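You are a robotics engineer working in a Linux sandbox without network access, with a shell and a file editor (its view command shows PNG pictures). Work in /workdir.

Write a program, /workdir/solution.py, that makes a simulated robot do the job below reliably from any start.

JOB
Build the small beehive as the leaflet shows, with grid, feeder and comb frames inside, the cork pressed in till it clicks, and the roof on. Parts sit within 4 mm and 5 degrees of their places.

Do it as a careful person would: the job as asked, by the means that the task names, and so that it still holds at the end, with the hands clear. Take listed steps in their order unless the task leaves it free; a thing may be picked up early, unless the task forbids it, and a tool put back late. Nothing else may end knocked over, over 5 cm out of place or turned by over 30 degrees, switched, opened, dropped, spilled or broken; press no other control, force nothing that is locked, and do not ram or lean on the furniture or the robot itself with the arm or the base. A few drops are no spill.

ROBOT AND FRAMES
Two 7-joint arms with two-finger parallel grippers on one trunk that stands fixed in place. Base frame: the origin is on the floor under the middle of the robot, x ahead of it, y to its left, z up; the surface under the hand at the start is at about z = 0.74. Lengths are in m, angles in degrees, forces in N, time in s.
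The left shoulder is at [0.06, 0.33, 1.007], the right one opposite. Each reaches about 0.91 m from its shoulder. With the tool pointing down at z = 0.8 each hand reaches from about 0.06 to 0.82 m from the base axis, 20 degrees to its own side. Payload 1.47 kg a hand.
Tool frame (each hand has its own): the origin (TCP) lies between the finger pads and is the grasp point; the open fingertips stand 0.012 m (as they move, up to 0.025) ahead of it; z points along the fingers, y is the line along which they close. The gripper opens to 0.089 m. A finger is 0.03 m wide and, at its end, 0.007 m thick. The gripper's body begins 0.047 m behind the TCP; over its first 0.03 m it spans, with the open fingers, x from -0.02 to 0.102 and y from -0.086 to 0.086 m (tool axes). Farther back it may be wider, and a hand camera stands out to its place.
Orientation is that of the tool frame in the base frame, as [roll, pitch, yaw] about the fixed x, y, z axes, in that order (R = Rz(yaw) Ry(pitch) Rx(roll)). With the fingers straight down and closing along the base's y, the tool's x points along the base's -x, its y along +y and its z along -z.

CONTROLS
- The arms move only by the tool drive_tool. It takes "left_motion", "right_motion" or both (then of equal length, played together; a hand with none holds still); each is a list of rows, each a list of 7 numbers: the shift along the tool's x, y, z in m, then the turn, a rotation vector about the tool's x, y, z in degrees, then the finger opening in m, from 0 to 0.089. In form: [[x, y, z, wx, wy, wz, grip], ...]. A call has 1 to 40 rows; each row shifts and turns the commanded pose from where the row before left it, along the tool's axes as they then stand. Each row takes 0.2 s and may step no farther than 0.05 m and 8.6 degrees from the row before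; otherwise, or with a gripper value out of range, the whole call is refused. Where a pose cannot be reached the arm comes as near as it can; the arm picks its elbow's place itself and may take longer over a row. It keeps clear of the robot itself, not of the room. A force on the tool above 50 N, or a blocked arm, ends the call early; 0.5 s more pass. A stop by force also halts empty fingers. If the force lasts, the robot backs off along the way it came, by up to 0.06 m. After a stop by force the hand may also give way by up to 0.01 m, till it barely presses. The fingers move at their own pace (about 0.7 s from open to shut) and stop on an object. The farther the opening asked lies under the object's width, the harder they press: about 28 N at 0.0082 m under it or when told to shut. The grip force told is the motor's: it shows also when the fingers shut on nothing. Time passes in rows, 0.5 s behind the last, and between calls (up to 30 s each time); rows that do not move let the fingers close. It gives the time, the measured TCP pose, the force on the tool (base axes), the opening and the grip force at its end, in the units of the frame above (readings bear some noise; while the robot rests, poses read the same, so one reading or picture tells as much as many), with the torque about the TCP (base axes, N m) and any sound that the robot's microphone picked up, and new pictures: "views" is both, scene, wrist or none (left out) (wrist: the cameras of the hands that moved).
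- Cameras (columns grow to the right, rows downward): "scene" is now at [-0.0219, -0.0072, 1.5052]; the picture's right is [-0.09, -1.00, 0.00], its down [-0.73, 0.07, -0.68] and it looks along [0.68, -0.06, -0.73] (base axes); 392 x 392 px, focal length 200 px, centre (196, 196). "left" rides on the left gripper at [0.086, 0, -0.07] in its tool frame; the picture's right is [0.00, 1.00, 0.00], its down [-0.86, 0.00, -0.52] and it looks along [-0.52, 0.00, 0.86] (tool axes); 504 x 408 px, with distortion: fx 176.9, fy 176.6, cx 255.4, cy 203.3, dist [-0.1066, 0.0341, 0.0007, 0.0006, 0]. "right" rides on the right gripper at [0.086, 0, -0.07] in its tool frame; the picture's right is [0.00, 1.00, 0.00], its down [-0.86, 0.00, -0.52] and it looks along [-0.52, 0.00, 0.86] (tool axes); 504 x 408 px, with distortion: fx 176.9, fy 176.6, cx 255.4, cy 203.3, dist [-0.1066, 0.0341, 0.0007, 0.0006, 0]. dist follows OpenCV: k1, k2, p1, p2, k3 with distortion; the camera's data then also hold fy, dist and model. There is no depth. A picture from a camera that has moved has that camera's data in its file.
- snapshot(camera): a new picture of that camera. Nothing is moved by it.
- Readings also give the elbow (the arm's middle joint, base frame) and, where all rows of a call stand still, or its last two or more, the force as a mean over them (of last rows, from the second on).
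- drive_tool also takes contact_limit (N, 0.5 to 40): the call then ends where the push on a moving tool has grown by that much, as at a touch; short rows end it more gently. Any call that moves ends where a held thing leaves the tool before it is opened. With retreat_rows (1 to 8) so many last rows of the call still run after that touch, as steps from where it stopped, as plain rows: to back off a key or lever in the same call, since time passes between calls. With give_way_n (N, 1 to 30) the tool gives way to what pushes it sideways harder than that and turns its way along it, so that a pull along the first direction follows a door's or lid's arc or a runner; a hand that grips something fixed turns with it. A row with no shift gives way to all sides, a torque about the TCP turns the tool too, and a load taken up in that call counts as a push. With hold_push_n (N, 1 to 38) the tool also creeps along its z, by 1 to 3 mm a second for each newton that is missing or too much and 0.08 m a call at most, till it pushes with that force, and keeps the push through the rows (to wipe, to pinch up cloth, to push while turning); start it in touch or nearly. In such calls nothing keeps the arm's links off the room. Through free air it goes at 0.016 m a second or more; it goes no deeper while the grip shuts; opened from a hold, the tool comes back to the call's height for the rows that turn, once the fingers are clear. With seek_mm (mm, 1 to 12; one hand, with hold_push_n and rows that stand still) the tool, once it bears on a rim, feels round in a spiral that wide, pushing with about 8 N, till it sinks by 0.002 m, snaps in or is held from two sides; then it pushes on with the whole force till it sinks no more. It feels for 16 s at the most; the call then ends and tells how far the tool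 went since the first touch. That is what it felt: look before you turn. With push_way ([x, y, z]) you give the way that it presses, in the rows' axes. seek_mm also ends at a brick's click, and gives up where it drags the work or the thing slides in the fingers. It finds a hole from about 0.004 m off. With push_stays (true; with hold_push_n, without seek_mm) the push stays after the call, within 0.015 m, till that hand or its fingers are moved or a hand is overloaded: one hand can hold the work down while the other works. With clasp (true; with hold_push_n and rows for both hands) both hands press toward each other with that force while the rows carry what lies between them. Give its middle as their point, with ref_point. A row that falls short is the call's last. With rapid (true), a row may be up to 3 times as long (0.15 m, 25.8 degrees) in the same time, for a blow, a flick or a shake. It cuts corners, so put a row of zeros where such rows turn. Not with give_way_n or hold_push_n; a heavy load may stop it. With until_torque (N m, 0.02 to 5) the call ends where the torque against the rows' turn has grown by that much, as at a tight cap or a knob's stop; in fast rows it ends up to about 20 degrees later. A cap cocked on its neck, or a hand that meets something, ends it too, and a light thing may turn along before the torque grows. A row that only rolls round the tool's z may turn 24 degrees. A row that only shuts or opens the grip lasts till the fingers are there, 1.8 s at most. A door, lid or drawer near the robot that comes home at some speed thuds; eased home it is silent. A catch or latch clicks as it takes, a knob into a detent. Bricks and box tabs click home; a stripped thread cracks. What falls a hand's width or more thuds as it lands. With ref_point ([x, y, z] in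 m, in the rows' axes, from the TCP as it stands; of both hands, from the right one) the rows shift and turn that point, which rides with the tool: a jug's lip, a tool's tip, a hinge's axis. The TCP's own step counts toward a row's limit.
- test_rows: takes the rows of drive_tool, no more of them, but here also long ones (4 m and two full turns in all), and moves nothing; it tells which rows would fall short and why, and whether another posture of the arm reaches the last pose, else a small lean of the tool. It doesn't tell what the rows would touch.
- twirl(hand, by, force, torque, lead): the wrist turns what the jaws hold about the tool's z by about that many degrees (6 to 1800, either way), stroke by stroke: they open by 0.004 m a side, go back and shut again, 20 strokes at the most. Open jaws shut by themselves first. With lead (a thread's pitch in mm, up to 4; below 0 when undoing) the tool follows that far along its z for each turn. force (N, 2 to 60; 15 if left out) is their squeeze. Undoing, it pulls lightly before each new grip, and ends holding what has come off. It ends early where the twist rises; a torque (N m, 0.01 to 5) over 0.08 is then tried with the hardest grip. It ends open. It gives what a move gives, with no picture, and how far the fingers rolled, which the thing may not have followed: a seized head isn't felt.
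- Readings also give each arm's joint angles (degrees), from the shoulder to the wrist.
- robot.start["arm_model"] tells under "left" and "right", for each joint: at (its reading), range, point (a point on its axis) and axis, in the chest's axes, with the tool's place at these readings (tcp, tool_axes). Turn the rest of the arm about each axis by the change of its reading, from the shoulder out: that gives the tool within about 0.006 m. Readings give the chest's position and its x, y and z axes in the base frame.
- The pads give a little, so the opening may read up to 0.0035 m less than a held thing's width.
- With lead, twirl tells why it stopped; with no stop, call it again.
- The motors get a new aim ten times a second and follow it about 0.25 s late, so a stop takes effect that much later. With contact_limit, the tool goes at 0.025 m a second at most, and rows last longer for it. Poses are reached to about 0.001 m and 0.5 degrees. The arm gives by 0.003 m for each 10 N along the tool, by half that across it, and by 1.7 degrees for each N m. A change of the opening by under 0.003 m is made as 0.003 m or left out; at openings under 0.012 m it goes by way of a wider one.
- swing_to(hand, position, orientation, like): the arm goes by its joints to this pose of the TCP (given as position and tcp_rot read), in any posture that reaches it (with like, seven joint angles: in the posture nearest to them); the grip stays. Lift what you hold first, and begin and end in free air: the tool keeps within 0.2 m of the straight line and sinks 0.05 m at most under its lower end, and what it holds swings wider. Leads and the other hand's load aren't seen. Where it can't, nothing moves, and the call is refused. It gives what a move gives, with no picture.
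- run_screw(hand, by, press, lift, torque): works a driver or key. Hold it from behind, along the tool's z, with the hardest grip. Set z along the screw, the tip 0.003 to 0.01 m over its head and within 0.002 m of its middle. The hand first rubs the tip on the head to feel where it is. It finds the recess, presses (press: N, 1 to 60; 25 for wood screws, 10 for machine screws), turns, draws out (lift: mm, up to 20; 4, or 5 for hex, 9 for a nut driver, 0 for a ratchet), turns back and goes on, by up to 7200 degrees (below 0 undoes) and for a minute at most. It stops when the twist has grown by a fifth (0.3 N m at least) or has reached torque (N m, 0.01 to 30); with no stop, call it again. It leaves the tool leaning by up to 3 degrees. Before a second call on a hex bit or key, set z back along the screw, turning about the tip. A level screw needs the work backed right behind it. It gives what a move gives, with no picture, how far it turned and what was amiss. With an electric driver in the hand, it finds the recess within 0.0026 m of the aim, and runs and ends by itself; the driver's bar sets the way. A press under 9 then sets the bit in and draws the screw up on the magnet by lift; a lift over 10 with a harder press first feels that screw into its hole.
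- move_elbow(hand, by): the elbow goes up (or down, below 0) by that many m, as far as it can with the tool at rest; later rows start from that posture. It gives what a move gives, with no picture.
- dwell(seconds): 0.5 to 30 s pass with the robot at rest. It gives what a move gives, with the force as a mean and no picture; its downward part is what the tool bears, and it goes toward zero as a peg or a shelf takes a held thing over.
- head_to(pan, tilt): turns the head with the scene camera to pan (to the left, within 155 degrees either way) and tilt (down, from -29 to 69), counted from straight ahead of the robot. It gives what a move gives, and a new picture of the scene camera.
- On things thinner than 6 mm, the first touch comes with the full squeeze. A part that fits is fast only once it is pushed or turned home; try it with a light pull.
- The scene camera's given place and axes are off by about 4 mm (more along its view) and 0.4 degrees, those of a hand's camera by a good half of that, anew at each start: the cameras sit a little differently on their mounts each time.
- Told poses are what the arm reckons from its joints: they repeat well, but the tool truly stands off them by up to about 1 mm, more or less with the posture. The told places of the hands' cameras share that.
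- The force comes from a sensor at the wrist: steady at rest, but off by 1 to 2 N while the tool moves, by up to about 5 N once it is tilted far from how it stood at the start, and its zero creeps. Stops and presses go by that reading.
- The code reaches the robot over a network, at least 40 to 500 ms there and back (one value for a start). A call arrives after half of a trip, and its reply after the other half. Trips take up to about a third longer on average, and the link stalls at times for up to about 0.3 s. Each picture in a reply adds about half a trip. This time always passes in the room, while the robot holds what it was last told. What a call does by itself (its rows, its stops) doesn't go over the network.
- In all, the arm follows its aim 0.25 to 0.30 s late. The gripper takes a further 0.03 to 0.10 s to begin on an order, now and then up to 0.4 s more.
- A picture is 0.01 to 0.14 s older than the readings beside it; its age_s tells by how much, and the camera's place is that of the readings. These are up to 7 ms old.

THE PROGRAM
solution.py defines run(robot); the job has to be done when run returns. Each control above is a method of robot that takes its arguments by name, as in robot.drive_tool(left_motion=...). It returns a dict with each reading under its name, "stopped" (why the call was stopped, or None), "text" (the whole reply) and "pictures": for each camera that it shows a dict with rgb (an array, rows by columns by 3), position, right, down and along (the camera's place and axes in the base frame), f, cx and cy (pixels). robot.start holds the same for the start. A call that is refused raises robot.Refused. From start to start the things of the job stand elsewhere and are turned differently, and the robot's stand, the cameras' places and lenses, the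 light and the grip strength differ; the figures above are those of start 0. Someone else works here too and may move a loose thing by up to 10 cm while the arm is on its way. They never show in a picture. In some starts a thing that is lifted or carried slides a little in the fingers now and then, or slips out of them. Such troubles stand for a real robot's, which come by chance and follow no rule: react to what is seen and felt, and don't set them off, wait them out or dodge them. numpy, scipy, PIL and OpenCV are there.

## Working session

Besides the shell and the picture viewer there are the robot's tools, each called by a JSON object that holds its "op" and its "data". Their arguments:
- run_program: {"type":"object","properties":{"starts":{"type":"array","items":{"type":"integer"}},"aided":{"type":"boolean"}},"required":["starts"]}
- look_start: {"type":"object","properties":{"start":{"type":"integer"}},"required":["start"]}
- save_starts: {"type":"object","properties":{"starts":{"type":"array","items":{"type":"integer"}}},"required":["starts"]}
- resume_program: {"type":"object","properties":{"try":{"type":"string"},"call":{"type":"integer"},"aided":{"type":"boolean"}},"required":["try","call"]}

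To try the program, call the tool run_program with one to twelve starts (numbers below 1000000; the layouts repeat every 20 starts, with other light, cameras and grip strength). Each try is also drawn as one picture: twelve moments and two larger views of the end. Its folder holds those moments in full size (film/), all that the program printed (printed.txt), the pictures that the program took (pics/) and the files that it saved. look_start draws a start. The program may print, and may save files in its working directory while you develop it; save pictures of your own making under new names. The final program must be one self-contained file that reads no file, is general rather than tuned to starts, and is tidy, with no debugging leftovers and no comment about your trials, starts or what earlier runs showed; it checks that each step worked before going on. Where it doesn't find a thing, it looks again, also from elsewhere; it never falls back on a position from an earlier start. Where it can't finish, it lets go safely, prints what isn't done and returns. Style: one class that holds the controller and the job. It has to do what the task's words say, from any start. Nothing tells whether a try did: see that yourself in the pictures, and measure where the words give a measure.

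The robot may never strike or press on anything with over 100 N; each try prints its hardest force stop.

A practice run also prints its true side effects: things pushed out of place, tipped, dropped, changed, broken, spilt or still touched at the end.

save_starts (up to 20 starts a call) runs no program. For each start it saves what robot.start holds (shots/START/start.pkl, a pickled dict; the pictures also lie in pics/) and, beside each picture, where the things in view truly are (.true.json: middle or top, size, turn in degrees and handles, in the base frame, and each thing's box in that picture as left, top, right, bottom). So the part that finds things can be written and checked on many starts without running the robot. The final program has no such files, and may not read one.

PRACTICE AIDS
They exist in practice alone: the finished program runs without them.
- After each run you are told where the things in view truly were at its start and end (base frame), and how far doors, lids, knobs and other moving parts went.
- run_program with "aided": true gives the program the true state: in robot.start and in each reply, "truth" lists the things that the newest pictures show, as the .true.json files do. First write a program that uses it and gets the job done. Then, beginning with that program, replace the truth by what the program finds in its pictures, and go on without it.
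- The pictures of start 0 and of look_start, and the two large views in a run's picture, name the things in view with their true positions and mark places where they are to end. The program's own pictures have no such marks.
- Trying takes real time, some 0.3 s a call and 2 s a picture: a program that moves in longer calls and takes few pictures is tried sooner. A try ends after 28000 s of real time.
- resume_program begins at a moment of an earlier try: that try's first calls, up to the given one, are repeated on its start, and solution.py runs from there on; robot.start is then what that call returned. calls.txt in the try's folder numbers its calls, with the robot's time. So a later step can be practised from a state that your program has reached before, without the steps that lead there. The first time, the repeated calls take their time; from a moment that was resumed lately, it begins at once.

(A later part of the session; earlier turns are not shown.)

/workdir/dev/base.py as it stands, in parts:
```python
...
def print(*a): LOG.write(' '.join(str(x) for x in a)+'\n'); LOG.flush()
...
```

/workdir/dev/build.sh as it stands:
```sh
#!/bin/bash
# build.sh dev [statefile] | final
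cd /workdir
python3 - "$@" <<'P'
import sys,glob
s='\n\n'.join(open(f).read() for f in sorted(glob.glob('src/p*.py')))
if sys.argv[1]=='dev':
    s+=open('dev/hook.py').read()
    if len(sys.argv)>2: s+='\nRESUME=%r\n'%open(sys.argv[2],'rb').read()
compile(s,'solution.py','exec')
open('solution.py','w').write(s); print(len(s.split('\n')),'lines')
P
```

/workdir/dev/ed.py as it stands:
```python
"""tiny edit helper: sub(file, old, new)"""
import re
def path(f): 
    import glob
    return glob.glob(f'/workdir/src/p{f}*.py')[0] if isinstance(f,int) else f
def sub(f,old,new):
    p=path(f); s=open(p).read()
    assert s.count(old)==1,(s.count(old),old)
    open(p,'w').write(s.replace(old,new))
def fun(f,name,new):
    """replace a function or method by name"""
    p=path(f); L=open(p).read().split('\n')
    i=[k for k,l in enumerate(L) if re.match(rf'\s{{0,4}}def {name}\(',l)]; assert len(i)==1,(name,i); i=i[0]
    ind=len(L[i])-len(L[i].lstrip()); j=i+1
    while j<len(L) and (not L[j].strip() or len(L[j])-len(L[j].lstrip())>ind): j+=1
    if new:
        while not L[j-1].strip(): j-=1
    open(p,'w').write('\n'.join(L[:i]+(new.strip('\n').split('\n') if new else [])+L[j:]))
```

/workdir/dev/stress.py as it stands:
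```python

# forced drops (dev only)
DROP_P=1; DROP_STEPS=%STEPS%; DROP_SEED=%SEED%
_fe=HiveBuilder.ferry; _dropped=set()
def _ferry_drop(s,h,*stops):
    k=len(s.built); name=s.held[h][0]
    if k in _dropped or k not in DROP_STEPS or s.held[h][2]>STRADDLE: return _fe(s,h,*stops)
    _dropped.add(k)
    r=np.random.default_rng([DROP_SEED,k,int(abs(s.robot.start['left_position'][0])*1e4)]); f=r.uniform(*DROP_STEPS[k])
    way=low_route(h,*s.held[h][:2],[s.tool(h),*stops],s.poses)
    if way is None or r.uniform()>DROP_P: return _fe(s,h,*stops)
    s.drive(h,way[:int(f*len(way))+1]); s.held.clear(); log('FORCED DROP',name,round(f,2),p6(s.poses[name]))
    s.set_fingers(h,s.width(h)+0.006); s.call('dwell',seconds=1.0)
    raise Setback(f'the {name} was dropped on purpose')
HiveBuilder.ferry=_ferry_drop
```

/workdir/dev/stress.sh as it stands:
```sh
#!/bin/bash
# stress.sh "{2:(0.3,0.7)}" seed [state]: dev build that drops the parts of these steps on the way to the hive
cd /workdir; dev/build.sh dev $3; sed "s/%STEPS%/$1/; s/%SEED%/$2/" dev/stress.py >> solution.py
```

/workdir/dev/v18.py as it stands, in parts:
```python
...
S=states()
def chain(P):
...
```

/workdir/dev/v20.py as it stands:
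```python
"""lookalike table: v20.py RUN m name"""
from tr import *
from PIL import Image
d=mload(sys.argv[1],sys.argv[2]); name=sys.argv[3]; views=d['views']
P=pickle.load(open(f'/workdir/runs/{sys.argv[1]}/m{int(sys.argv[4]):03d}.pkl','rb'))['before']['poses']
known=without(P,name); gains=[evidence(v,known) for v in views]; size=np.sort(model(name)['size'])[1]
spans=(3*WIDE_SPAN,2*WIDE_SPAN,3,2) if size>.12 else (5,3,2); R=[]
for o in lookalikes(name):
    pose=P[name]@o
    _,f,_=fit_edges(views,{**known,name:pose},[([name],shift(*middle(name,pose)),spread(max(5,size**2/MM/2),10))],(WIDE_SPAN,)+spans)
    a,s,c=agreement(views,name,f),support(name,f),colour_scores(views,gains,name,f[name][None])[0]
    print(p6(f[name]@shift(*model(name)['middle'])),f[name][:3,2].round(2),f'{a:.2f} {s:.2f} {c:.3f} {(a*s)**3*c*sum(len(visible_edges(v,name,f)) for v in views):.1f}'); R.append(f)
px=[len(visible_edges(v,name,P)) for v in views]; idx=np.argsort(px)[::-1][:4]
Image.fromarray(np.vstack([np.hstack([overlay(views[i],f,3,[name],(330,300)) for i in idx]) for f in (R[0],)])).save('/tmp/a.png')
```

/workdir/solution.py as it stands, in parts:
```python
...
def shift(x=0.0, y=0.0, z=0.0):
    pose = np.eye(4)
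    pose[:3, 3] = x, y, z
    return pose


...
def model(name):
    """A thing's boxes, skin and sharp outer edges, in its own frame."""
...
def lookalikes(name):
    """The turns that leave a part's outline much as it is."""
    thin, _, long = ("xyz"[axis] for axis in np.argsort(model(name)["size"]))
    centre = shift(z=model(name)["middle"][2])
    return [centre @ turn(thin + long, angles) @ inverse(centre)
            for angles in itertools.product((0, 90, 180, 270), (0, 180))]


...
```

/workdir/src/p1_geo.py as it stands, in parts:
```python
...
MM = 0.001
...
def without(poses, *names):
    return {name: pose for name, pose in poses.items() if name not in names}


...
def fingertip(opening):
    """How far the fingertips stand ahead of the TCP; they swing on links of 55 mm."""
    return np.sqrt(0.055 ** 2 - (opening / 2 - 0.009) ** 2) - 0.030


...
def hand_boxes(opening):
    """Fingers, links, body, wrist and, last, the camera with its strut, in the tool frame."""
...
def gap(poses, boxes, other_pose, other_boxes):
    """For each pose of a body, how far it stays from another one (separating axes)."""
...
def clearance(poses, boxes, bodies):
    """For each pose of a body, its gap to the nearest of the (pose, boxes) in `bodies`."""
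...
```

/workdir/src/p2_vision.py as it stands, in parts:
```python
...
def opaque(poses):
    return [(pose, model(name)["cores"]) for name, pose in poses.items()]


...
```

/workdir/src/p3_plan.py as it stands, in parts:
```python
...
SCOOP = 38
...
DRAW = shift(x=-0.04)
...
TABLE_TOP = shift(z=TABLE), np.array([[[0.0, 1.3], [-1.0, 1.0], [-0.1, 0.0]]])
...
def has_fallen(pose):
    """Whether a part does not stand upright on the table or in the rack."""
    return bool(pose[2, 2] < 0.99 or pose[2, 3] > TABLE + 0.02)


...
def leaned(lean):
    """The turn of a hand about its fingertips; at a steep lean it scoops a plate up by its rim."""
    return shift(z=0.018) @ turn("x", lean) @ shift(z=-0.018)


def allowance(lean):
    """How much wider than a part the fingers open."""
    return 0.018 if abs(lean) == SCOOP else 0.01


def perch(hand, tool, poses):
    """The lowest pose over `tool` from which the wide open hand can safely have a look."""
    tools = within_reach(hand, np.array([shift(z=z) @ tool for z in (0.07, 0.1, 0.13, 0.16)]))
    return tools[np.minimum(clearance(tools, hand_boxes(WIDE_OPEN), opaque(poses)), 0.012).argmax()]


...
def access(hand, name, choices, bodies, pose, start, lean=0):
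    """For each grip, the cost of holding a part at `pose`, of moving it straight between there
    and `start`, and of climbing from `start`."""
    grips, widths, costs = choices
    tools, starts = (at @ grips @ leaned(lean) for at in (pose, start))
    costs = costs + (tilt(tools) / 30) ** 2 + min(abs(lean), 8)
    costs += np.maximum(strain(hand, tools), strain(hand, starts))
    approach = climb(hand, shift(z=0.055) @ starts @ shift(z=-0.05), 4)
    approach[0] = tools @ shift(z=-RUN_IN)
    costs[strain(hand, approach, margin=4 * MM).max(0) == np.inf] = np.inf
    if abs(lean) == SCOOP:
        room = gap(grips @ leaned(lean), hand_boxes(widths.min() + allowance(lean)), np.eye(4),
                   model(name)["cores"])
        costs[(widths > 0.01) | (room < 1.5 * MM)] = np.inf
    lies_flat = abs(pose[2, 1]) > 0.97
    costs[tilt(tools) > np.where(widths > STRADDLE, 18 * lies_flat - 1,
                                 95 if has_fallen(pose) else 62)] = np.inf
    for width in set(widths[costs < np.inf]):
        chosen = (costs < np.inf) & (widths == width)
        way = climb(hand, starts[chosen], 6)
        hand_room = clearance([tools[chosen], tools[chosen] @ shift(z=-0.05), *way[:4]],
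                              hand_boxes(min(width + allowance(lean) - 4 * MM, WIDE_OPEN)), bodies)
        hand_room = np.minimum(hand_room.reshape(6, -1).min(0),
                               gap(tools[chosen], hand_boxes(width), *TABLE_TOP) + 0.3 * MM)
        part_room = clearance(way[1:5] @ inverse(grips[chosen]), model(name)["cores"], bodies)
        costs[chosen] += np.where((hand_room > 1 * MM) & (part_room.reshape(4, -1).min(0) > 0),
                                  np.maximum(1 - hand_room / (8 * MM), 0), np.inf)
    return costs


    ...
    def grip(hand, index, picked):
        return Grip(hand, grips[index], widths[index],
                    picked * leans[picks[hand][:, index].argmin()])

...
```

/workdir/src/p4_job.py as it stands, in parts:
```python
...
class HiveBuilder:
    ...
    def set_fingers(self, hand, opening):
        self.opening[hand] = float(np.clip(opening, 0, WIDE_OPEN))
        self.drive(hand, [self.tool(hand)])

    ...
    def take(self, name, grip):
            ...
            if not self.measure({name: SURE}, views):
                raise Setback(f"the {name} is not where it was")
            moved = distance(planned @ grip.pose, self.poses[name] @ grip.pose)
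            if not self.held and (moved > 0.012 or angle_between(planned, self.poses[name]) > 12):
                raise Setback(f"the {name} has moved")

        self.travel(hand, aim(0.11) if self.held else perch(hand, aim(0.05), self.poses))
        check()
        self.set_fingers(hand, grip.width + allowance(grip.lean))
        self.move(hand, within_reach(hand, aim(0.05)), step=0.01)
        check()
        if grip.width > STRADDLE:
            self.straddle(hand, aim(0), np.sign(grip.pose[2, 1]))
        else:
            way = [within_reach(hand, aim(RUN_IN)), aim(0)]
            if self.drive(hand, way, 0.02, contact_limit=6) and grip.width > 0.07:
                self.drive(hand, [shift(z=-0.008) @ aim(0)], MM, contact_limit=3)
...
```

```bash
cd /workdir/dev; export OMP_NUM_THREADS=1 OPENBLAS_NUM_THREADS=1 PYTHONPATH=.:$PYTHONPATH
python - <<'E'
import sys; sys.argv[1:]=['gate','1']
from v18 import *
out=[]
for lay in sorted(S):
    s=S[lay]; P=s['poses']
    if lay in(8,11,12): P={n:DRAW@p if n=='hive' or n in s['built'] else p for n,p in P.items()}
    out.append(f"{lay}: {chain(P)[0] if 'gate' in P else '-'}")
print(' | '.join(out))
E
cd ..; awk '/STEP feeder/{f=1} /STEP frame 1/{f=0} f' runs/053_start515/log.txt | grep -v 'find m[0-9]* \(hive\|leaflet\|roof\|cork\|cover\|rack\|gate\)' | grep -v 'INPLACE\| route' | grep -v '   \. \(swing\|drive\) . [0-9]*  \[[^]]*, \(0.99\|1.00\)' | cut -c1-170 | uniq | sed -n '18,75p'
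```

```text
0: 6 l44 r18 | 1: 6 l3 r18 | 2: 7 l44 r18 | 3: 6 l44 r18 | 4: 7 l3 r18 | 5: 7 l3 r18 | 6: 6 l44 r18 | 7: 7 l44 r18 | 8: 6 l44 r18 | 9: 7 l3 r18 | 10: 5 l44 r18 | 11: 8 l3 r18 | 12: 11 l44 r18 | 13: 13 l66 r18 | 14: 6 l44 r18 | 15: 6 l44 r18 | 16: 6 l44 r18 | 17: 6 l44 r18 | 18: 6 l44 r18 | 19: 7 l44 r18
[211 424s]    . drive l 4  [0.3542, -0.151, 0.9875] F [0.5, 0.5, -1.3] M [-0.09, 0.07, -0.01] w 0.008
[211 424s] FORCED DROP feeder 0.19 (353.1 -151.9 910.8 -0.6 1.5 3.8)
[212 424s]    . drive l 1  [0.3544, -0.1508, 0.9876] F [0.5, 0.5, 0.6] M [-0.09, 0.07, -0.01] w 0.0136
[212 424s]   ! heard: thud ['heard']
[213 426s] SETBACK the feeder was dropped on purpose
[214 429s]    . drive l 10  [0.3535, -0.1505, 1.0596] F [0.6, 0.3, 0.2] M [-0.05, 0.08, 0.0] w 0.0136
[215 430s]    . drive l 1  [0.3535, -0.1505, 1.0595] F [0.5, 0.4, 0.2] M [-0.07, 0.07, -0.01] w 0.0888
[216 433s]    . swing l 0  [0.2996, 0.5202, 1.0597] F [0.7, 0.6, 0.6] M [-0.08, 0.08, 0.01] w 0.0888
[219 437s]    . swing l 0  [0.3604, 0.4599, 1.0302] F [0.5, 0.5, 0.5] M [-0.09, 0.05, 0.0] w 0.0888
[231 458s]    . drive l 10  [0.4203, 0.0202, 1.06] F [0.7, 0.4, 0.3] M [-0.06, 0.09, 0.0] w 0.0888
[232 461s]    . swing l 0  [0.2997, 0.5203, 1.0601] F [0.8, 0.3, 0.8] M [-0.05, 0.1, 0.0] w 0.0888
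[244 481s]    . drive r 10  [0.4194, -0.0207, 1.0598] F [0.3, 0.0, -0.1] M [0.0, 0.06, 0.01] w 0.0888
[245 483s]    . swing r 0  [0.2991, -0.5208, 1.06] F [0.2, 0.0, -0.3] M [-0.02, 0.05, 0.01] w 0.0888
[245 483s]  find m29 frame 1 True (399.9 125.2 796.0 -0.0 -0.0 -90.0) 0.75
[245 483s]  find m29 frame 2 True (333.6 124.8 796.0 0.0 0.0 -90.0) 0.69
[245 483s]  find m29 frame 3 True (333.9 273.0 796.0 -0.0 -0.0 -90.1) 0.73
[245 483s]  find m29 feeder True (249.3 -157.6 767.4 112.5 22.0 -117.5) 0.84
[245 483s]  plan feeder 6.4 left w8 lean0 (-2.6 0.0 76.3 0.0 157.5 0.0)
[246 516s]    . swing l 0  [0.2495, 0.1136, 1.0605] F [0.4, 0.3, 0.8] M [-0.07, 0.1, -0.02] w 0.0888
[247 516s] REFUSED swing_to it found no way there; nothing moved
[247 516s] SETBACK swing_to was refused: it found no way there; nothing moved
[248 519s]    . swing l 0  [0.3003, 0.5204, 1.06] F [0.6, 0.4, 0.7] M [-0.06, 0.06, 0.0] w 0.0888
[249 520s]    . swing l 0  [0.3002, 0.5203, 1.0598] F [0.5, 0.6, 0.6] M [-0.09, 0.06, 0.0] w 0.0888
[250 523s]    . swing l 0  [0.2493, 0.1141, 1.0605] F [0.5, 0.6, 1.0] M [-0.11, 0.12, -0.03] w 0.0888
[251 523s] REFUSED swing_to it found no way there; nothing moved
[251 523s] SETBACK swing_to was refused: it found no way there; nothing moved
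[252 526s]    . swing l 0  [0.2999, 0.5204, 1.0598] F [0.3, 0.5, 0.7] M [-0.07, 0.03, 0.0] w 0.0888
[261 536s]    . swing l 0  [0.4204, 0.0203, 1.0] F [0.5, 0.6, 0.6] M [-0.09, 0.06, 0.0] w 0.0888
[264 544s]    . swing l 0  [0.4204, 0.0199, 1.0] F [0.4, 0.9, 0.7] M [-0.13, 0.03, 0.0] w 0.0888
[266 546s]    . drive l 10  [0.4198, 0.0201, 1.0603] F [0.3, 0.5, 0.5] M [-0.08, 0.03, 0.0] w 0.0888
[267 549s]    . swing l 0  [0.2994, 0.5204, 1.0608] F [0.4, 0.4, 0.4] M [-0.06, 0.04, 0.01] w 0.0888
[268 550s]    . swing r 0  [0.4193, -0.4002, 1.0] F [0.1, -0.1, -0.1] M [0.02, 0.02, 0.02] w 0.0888
[274 559s]    . swing r 0  [0.4198, -0.0202, 1.0] F [0.4, -0.5, -0.3] M [0.06, 0.07, 0.01] w 0.0888
[279 568s]    . drive r 10  [0.4196, -0.0203, 1.0596] F [0.3, -0.5, -0.2] M [0.07, 0.07, 0.01] w 0.0888
[280 572s]    . swing r 0  [0.3006, -0.5201, 1.0596] F [0.5, -0.5, -0.5] M [0.07, 0.09, 0.01] w 0.0888
[280 572s]  find m30 frame 1 True (399.8 125.3 796.0 -0.0 -0.0 -90.0) 0.75
[280 572s]  find m30 frame 2 True (333.6 124.8 796.0 0.0 0.0 -90.0) 0.72
[280 572s]  find m30 frame 3 True (333.8 272.9 796.0 -0.0 -0.0 -90.1) 0.75
[280 572s]  find m30 feeder True (249.8 -157.7 767.8 112.5 22.0 -117.5) 0.83
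[280 572s]  plan feeder 9.4 left w8 lean0 (-2.6 0.0 76.3 0.0 157.5 0.0)
[281 595s]    . swing l 0  [0.2493, 0.1148, 1.0603] F [0.2, 0.6, 0.7] M [-0.1, 0.07, -0.04] w 0.0888
[282 595s] REFUSED swing_to it found no way there; nothing moved
[282 595s] SETBACK swing_to was refused: it found no way there; nothing moved
[283 598s]    . swing l 0  [0.2996, 0.5199, 1.0602] F [0.1, 0.6, 0.5] M [-0.09, -0.01, 0.0] w 0.0888
[284 599s]    . swing l 0  [0.2998, 0.5198, 1.0602] F [0.3, 0.7, 0.4] M [-0.09, 0.03, 0.0] w 0.0888
[285 602s]    . swing l 0  [0.2492, 0.1138, 1.0598] F [0.0, 0.6, 0.8] M [-0.09, 0.04, -0.04] w 0.0888
[286 602s] REFUSED swing_to it found no way there; nothing moved
[286 602s] SETBACK swing_to was refused: it found no way there; nothing moved
[287 605s]    . swing l 0  [0.3001, 0.5203, 1.0597] F [0.4, 0.5, 0.3] M [-0.06, 0.03, 0.0] w 0.0888
[290 609s]    . swing l 0  [0.4194, 0.4013, 1.0] F [0.2, 0.8, 0.5] M [-0.12, 0.02, 0.0] w 0.0888
[301 627s]    . drive l 10  [0.4198, 0.0204, 1.0596] F [0.3, 0.9, 0.3] M [-0.13, 0.02, 0.0] w 0.0888
[302 630s]    . swing l 0  [0.2991, 0.5199, 1.0598] F [0.4, 0.8, 0.6] M [-0.12, 0.04, 0.01] w 0.0888
[311 644s]    . swing r 0  [0.4196, -0.0197, 1.0] F [0.0, -0.6, -0.2] M [0.08, 0.02, 0.02] w 0.0888
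[314 650s]    . drive r 10  [0.4193, -0.0201, 1.06] F [0.4, -0.7, -0.3] M [0.1, 0.07, 0.02] w 0.0888
[315 653s]    . swing r 0  [0.3005, -0.5195, 1.0597] F [0.1, -0.8, -0.1] M [0.12, 0.02, 0.02] w 0.0888
[315 653s]  find m31 frame 1 True (399.8 125.2 796.0 -0.0 -0.0 -90.0) 0.73
[315 653s]  find m31 frame 2 True (333.6 124.9 796.0 0.0 0.0 -90.0) 0.72
[315 653s]  find m31 frame 3 True (333.9 273.0 796.0 -0.0 -0.0 -90.1) 0.75
```

```bash
cd /workdir/dev; export OMP_NUM_THREADS=1 OPENBLAS_NUM_THREADS=1 PYTHONPATH=.:$PYTHONPATH
python - <<'E'
from ed import *
sub(3,'''        hand_room = np.minimum(hand_room.reshape(6, -1).min(0),
                               gap(tools[chosen], hand_boxes(width), *TABLE_TOP) + 0.3 * MM)
''','''        hand_room = hand_room.reshape(6, -1).min(0)
        costs[chosen] += 3 * has_fallen(pose) * (hand_room < 3 * MM)
        hand_room = np.minimum(hand_room,
                               gap(tools[chosen], hand_boxes(width), *TABLE_TOP) + 0.3 * MM)
''')
E
cat > v21.py <<'E'
import sys; sys.argv[1:]=['gate','1']
from v18 import *
out=[]
for lay in sorted(S):
    s=S[lay]; P=s['poses']
    if lay in(8,11,12): P={n:DRAW@p if n=='hive' or n in s['built'] else p for n,p in P.items()}
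    out.append(f"{lay}: {chain(P)[0] if 'gate' in P else '-'}")
print(' | '.join(out))
E
python v21.py & OLD=1 python v21.py | sed 's/^/OLD /'; wait
cd ..; awk '/FORCED DROP feeder/{f=1} /STEP frame 1/{f=0} f' runs/053_start516/log.txt | grep -v 'find m[0-9]* \(hive\|leaflet\|roof\|cork\|cover\|rack\|gate\|frame\)' | grep -v 'INPLACE\| route\|drift' | awk '{if ($0 ~ /missed/) print last; last=$0} !/   \. /' | cut -c1-190 | uniq | head -60
```

```text
OLD 0: 6 l44 r18 | 1: 6 l3 r18 | 2: 7 l44 r18 | 3: 6 l44 r18 | 4: 7 l3 r18 | 5: 7 l3 r18 | 6: 6 l44 r18 | 7: 7 l44 r18 | 8: 6 l44 r18 | 9: 7 l3 r18 | 10: 5 l44 r18 | 11: 8 l3 r18 | 12: 11 l44 r18 | 13: NONE | 14: 6 l44 r18 | 15: 6 l44 r18 | 16: 6 l44 r18 | 17: 6 l44 r18 | 18: 6 l44 r18 | 19: 7 l44 r18
0: 6 l44 r18 | 1: 6 l3 r18 | 2: 7 l44 r18 | 3: 6 l44 r18 | 4: 7 l3 r18 | 5: 7 l3 r18 | 6: 6 l44 r18 | 7: 7 l44 r18 | 8: 6 l44 r18 | 9: 7 l3 r18 | 10: 5 l44 r18 | 11: 8 l3 r18 | 12: 14 l44 r18 | 13: 15 l66 r3 l18 | 14: 6 l44 r18 | 15: 6 l44 r18 | 16: 6 l44 r18 | 17: 6 l44 r18 | 18: 6 l44 r18 | 19: 7 l44 r18
[351 753s] FORCED DROP feeder 0.34 (392.1 -84.5 910.7 -0.0 0.0 -105.8)
[353 756s] SETBACK the feeder was dropped on purpose
[385 814s]  find m40 feeder True (374.5 -152.3 766.3 -0.5 94.0 0.1) 0.80
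[385 814s]  plan feeder inf
[394 868s] SETBACK the feeder lay where it could not be gripped
[427 927s]  find m41 feeder True (339.1 -162.1 766.8 1.2 95.0 -1.3) 0.71
[427 927s]  plan feeder 10.6 left w60 lean0 (-17.6 46.9 30.0 -35.9 105.7 -105.7) right w8 lean0 (4.9 -0.0 88.1 -178.5 0.0 23.5)
[432 958s]  m42 l | feeder 0.70 (-0.6 -1.5 -0.6 -0.1 0.5 -0.5) 
[435 962s]  m43 ll | feeder 0.70 (-0.1 -0.1 -0.1 -0.0 0.1 -0.3) 
[437 966s]  took feeder w 0.0615 force 27.9
[439 970s]  plan feeder 6.8 left w62 lean0 (-17.6 46.9 30.0 -35.9 105.7 -105.7) right w8 lean0 (7.2 -0.0 87.3 -176.5 0.0 35.1)
[447 989s]  m44 lr | feeder 0.60 (3.8 0.1 1.2 -0.1 -5.0 0.4) 
[451 994s]  m45 lr | feeder 0.60 (0.4 0.3 0.3 0.0 -1.2 0.3) 
[453 998s]    . drive r 1  [0.5689, 0.1785, 1.0606] F [1.0, 0.6, -0.4] M [-0.01, 0.09, 0.12] w 0.0
[453 998s] SETBACK the fingers have missed the feeder
[472 1030s]  plan feeder 7.0 left w62 lean0 (-18.0 46.7 30.7 -41.7 110.1 -106.0) right w8 lean0 (7.2 0.0 87.3 -0.0 -157.5 -0.0)
[479 1072s]  m47 lr | feeder 0.68 (-0.6 0.3 -1.0 0.4 3.3 0.2) 
[483 1077s]  m48 lr | feeder 0.60 (-1.2 0.2 -0.5 -0.0 2.5 0.3) 
[485 1081s]    . drive r 1  [0.5795, 0.1751, 1.058] F [1.5, -0.2, 2.7] M [0.0, 0.06, 0.15] w 0.0
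[485 1081s] SETBACK the fingers have missed the feeder
[505 1117s]  plan feeder 6.2 left w62 lean0 (-18.9 46.6 30.1 -35.4 106.5 -106.7) right w8 lean0 (4.9 -0.0 88.1 -178.5 0.0 23.5)
[511 1147s]  m50 lr | feeder 0.61 (4.7 2.3 -0.7 1.9 -2.1 4.6) 
[515 1151s]  m51 lr | feeder 0.61 (0.1 0.2 0.1 0.0 -0.5 0.3) 
[517 1156s]    . drive r 1  [0.5803, 0.1752, 1.0574] F [0.7, 0.7, -0.5] M [-0.01, 0.07, 0.09] w 0.0
[517 1156s] SETBACK the fingers have missed the feeder
[536 1187s]  plan feeder 7.0 left w62 lean0 (-18.3 46.8 30.1 -34.8 109.7 -111.8) right w8 lean0 (7.2 0.0 87.3 -0.0 -157.5 -0.0)
[541 1227s] SETBACK the feeder has to be picked up anew
[572 1284s]  find m53 feeder True (765.0 485.5 768.2 -47.9 78.1 50.3) 0.90
[572 1284s]  plan feeder 10.5 left w60 lean0 (-17.6 46.9 30.0 -35.9 105.7 -105.7) right w8 lean0 (4.9 0.0 88.1 -0.0 -165.0 -0.0)
[576 1323s]  m54 l | feeder 0.93 (0.1 -0.2 0.2 0.3 0.4 -0.2) 
[579 1327s]  m55 ll | feeder 0.93 (0.2 -0.1 -0.1 -0.0 0.2 0.1) 
[581 1332s]  took feeder w 0.06 force 27.7
[583 1336s]  plan feeder 6.2 left w60 lean0 (-17.6 46.9 30.0 -35.9 105.7 -105.7) right w8 lean0 (4.9 -0.0 88.1 -178.5 0.0 23.5)
[590 1350s]  m56 lr | feeder 0.92 (1.5 -1.3 0.5 -0.8 0.0 0.1) 
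[594 1354s]  m57 lr | feeder 0.93 (0.2 -0.1 0.1 -0.0 -0.4 -0.1) 
[596 1358s]  took feeder w 0.0081 force 28.2
[600 1366s]  plan feeder 0.3 right w8 lean0 (4.9 -0.0 88.1 -178.5 0.0 23.5)
[606 1380s]    test every row is in reach
[608 1380s]  m58 rl | feeder 0.96 (-0.1 0.0 -0.1 0.0 0.4 -0.0) | hive 0.85 (0.3 -0.0 0.0 0.0 0.0 0.1) 
[611 1390s]  lower feeder from (-0.4 0.4 94.6 -0.3 0.1 0.4) to (0.6 0.3 1.0 -0.0 -0.0 -0.0) F [0.2, 0.4, 0.3]
[611 1390s]  felt feeder True (0.6 0.3 1.0 -0.0 -0.0 -0.0) truth [ -0.2   0.2 110.1] yaw 0 tilt 0
[613 1390s]  m59 rl | feeder 0.64 (-0.4 0.0 -0.4 -0.0 0.1 0.0) | hive 0.87 (-0.3 -0.4 0.0 0.0 0.0 0.0) FAIL
[613 1390s]  m60 rl | hive 0.86 (-0.3 -0.9 0.0 0.0 0.0 0.0) 
[613 1390s]  seated feeder True (0.3 -0.6 1.0 -0.0 -0.0 -0.0) truth [-0.2  0.2  0.1] yaw 0 tilt 1
[617 1395s]  m61 rl | feeder 0.90 (0.4 -0.0 0.3 -0.0 0.1 -0.1) | hive 0.88 (0.2 0.1 0.0 0.0 0.0 -0.0) 
```

```bash
cd /workdir/dev; export OMP_NUM_THREADS=1 OPENBLAS_NUM_THREADS=1 PYTHONPATH=.:$PYTHONPATH
python - <<'E'
from ed import *
sub(3,'''        hand_room = hand_room.reshape(6, -1).min(0)
        costs[chosen] += 3 * has_fallen(pose) * (hand_room < 3 * MM)
        hand_room = np.minimum(hand_room,
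''','''        hand_room = np.minimum(hand_room.reshape(6, -1).min(0),
''')
sub(3,'''def perch(hand''','''def opening_for(name, grip, poses):
    """How far the fingers open to go round a part: a little less where a neighbour is close."""
    opening = grip.width + allowance(grip.lean)
    room = clearance(poses[name] @ grip.pose @ leaned(grip.lean), hand_boxes(opening),
                     opaque(without(poses, name)))[0]
    return opening - 4 * MM * (room < 2 * MM and abs(grip.lean) < SCOOP)


def perch(hand''')
sub(4,'self.set_fingers(hand, grip.width + allowance(grip.lean))','self.set_fingers(hand, opening_for(name, grip, self.poses))')
E
python - <<'E'
from tr import *
print(hand_boxes(0.1)[0], fingertip(.1))
E
python v20.py 053_start516 41 feeder 42; ls ../runs/053_start512/state* ../runs/053_start511/state* ../runs/049_start313/state* | xargs -n1 basename | paste -sd' '; grep "STEP gate" ../runs/049_start313/log.txt
```

```text
[[-0.015       0.015     ]
 [ 0.05        0.057     ]
 [-0.00233939  0.00666061]] 0.006660605559646718
[ 339.  -163.4  766.4    0.9   94.1   -1.8] [ 1.   -0.03 -0.07] 0.72 1.00 0.125 148.9
[ 337.5 -163.5  766.2   -2.6  -83.5   -1.9] [-0.99  0.05  0.11] 0.29 1.00 0.046 3.4
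[ 342.8 -159.7  766.9   68.8   69.7  -72.6] [-0.03 -1.    0.01] 0.45 1.00 0.069 20.2
[ 342.8 -159.7  766.9   68.6  -67.7   66.7] [-0.03 -1.    0.01] 0.45 1.00 0.049 14.8
[ 337.5 -163.5  766.2 -118.8    3.6  133. ] [-0.99  0.05  0.11] 0.29 1.00 0.050 3.6
[ 339.  -163.4  766.4  130.6   -1.2  121.5] [ 1.   -0.03 -0.07] 0.72 1.00 0.096 114.2
[ 341.3 -168.7  764.5  -66.3   76.3   72. ] [ 0.03  1.   -0.03] 0.31 0.87 0.049 3.5
[ 341.3 -168.7  764.6  -74.8  -65.   -64.7] [ 0.03  1.   -0.03] 0.31 0.88 0.036 2.5
state128.pkl state161.pkl state192.pkl state225.pkl state256.pkl state289.pkl state320.pkl state33.pkl state333.pkl state412.pkl state444.pkl state481.pkl state64.pkl state94.pkl state113.pkl state147.pkl state180.pkl state213.pkl state223.pkl state268.pkl state328.pkl state33.pkl state360.pkl state391.pkl state423.pkl state438.pkl state484.pkl state523.pkl state563.pkl state604.pkl state644.pkl state684.pkl state725.pkl state764.pkl state80.pkl state123.pkl state170.pkl state204.pkl state221.pkl state281.pkl state313.pkl state33.pkl state344.pkl state376.pkl state391.pkl state429.pkl state468.pkl state509.pkl state554.pkl state62.pkl state630.pkl state645.pkl state705.pkl state743.pkl state93.pkl
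[320 641s] STEP gate cpu 69
```

View /tmp/a.png

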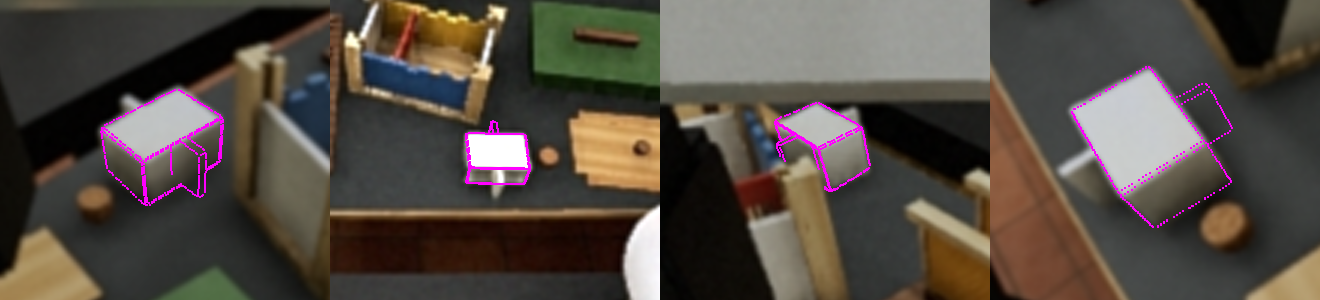

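```bash
cd /workdir/dev; export OMP_NUM_THREADS=1 OPENBLAS_NUM_THREADS=1 PYTHONPATH=.:$PYTHONPATH
python - <<'E'
from ed import *
sub(2,'''    """The turns that leave a part's outline much as it is."""
    thin, _, long = ("xyz"[axis] for axis in np.argsort(model(name)["size"]))
    centre = shift(z=model(name)["middle"][2])
''','''    """The turns that leave a part's outline much as it is, but for its handle."""
    thin, _, long = ("xyz"[axis] for axis in np.argsort(model(name)["size"]))
    centre = shift(z={"feeder": 30 * MM, "cover": 3 * MM}.get(name, model(name)["middle"][2]))
''')
E
python v20.py 053_start516 41 feeder 42 | sed -n '1,2p'; python v20.py 053_start504 64 cover 65 | sed -n '1,2p'; mkdir -p src_bak16; cp ../src/*.py src_bak16
cd ..; dev/build.sh dev runs/053_start512/state391.pkl; echo LAST=9 >> solution.py
```

```text
[ 339.  -163.4  766.4    0.9   94.1   -1.8] [ 1.   -0.03 -0.07] 0.72 1.00 0.125 148.9
[ 316.2 -163.   767.6   -1.9  -87.9   -0.5] [-1.    0.03  0.04] 0.85 1.00 0.102 197.1
[ 494.9 -289.8  760.4  150.7  -83.4   17.8] [ 0.12 -0.2  -0.97] 0.92 1.00 0.096 128.6
[ 492.7 -286.2  777.6   -7.2  -12.3  -57.6] [-0.12  0.2   0.97] 0.91 1.00 0.079 121.7
2097 lines
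```

{"op": "resume_program", "data": {"try": "053_start512", "call": 391, "aided": true}}

```text
start 512: the program ran to its end; ended at 942 s after 88 calls; force stops 0; side effects: none; picture: runs/054_start512/film.png
truly, at the start (base frame, m): hive floor middle [0.639, -0.125, 0.807], turned 162.0 degrees; yellow hive wall middle [0.653, 0.219, 0.8], turned -80.0 degrees; blue hive wall middle [0.716, 0.23, 0.8], turned -80.0 degrees; white hive wall middle [0.565, 0.318, 0.8], turned -80.0 degrees; white hive wall middle [0.592, 0.173, 0.8], turned -80.0 degrees; red queen grid middle [0.5, 0.306, 0.799], turned -80.0 degrees; comb frame middle [0.527, 0.161, 0.796], turned -80.0 degrees; comb frame middle [0.435, 0.294, 0.796], turned -80.0 degrees; comb frame middle [0.462, 0.149, 0.796], turned -80.0 degrees; green entrance gate middle [0.653, 0.436, 0.745], turned 74.0 degrees; bee feeder middle [0.444, -0.027, 0.782], turned 16.0 degrees; inner cover middle [0.446, -0.424, 0.753], turned -87.0 degrees; hive roof middle [0.681, -0.462, 0.775], turned 171.0 degrees; cork middle [0.431, -0.181, 0.752], turned 28.0 degrees; panel board middle [0.578, 0.246, 0.771], turned -80.0 degrees
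truly, at the end (base frame, m): hive floor middle [0.603, -0.124, 0.807], turned 164.0 degrees; yellow hive wall middle [0.616, -0.078, 0.8], turned 164.0 degrees; blue hive wall middle [0.583, -0.196, 0.8], turned 164.0 degrees; white hive wall middle [0.697, -0.167, 0.8], turned 74.0 degrees; white hive wall middle [0.502, -0.109, 0.8], turned -106.0 degrees; red queen grid middle [0.566, -0.129, 0.799], turned -106.0 degrees; comb frame middle [0.629, -0.148, 0.804], turned -106.0 degrees; comb frame middle [0.664, -0.158, 0.804], turned -105.0 degrees; comb frame middle [0.595, -0.137, 0.804], turned -105.0 degrees; green entrance gate middle [0.659, -0.074, 0.788], turned 164.0 degrees; bee feeder middle [0.449, -0.026, 0.782], turned 15.0 degrees; inner cover middle [0.446, -0.424, 0.753], turned -87.0 degrees; hive roof middle [0.681, -0.462, 0.775], turned 171.0 degrees; cork middle [0.431, -0.181, 0.752], turned 28.0 degrees
Stopped: enough. Not done: cover, cork, roof.
```

```bash
cd /workdir; grep "INPLACE feeder" runs/053_start512/log.txt | tail -1; grep -B3 "took gate" runs/054_start512/log.txt | head -4 | cut -c1-160; cd dev; export OMP_NUM_THREADS=1 OPENBLAS_NUM_THREADS=1 PYTHONPATH=.:$PYTHONPATH; head -30 sv.py; head -20 v10.py
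```

```text
[281 569s] INPLACE feeder True (0.2 0.4 0.3 -0.0 -0.1 -0.1) truth [1.1 0.5 0.1] yaw 1 tilt 0
[37 851s]  m3 ll | gate 1.00 (0.1 0.4 0.1 1.0 -0.1 0.1) 
[38 854s]    . drive l 3 {'contact_limit': 6} [0.6611, 0.4348, 0.7842] F [-0.9, 1.5, 1.3] M [-0.15, 0.02, -0.05] w 0.0502
[39 854s]    . drive l 1  [0.6611, 0.4347, 0.7846] F [-0.3, 2.3, 2.1] M [-0.14, -0.03, -0.02] w 0.0441
[39 854s]  took gate w 0.0441 force 28.1
"""sv.py runs..: replay the survey offline"""
from tr import *
import tr,re
from multiprocessing import Pool
def one(r):
    d=mload(r,1); b=builder(d); V=d['views']; g=b.gains
    tr.white_balance=lambda v:1; b.view=lambda c:None; b.look_round=lambda l:V
    t=time.process_time(); b.survey()
    L=open(f'/workdir/runs/{r}/log.txt').read(); out=[]
    for n in ('hive','rack','leaflet','roof','cover','feeder','cork','gate','frame 1','frame 3'):
        m=re.search(rf'find m1 {n} True \(([^)]*)\)',L)
        e=f"/{length(np.array(m[1].split()[:3],float)-1000*middle(n,b.poses[n])):.0f}" if m and n in b.poses else ''
        out.append(f"{n[:3]} {agreement(V,n,b.poses):.2f}{e}" if n in b.poses else n+' MISSING')
    return f"{r}: "+' '.join(out)+f' {time.process_time()-t:.0f}s'
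if __name__=='__main__':
    with Pool(2) as P:
        for x in P.imap(one,[a.split('/')[-1] for a in sys.argv[1:]]): print(x,flush=True)
"""choose() on the logged state of every step"""
from tr import *
from tr import _R
from multiprocessing import Pool
import re
def one(r):
    out=r.split('/')[-1]+': '
    for c,step in re.findall(r'\[(\d+) \d+s\] STEP (.*) cpu',open(r+'/log.txt').read()):
        b=HiveBuilder(_R); vars(b).update(pickle.load(open(f'{r}/state{c}.pkl','rb')))
        n,g,bases=b.choose(step); out+=f"{n[:2]}{n[-1]}:{g.hand[0] if g else 'NONE'}{'+'.join(bases).upper()} "
    return out
if __name__=='__main__':
    with Pool(2) as P:
        for x in P.imap(one,sys.argv[1:]): print(x,flush=True)
```

```bash
cd /workdir; dev/stress.sh "{2:(0.0,0.8),5:(0.0,0.6),7:(0.0,0.8),9:(0.0,0.9),10:(0.0,0.8),11:(0.0,0.8)}" 11; echo "DROP_P=0.5" >> solution.py
```

```text
2095 lines
```

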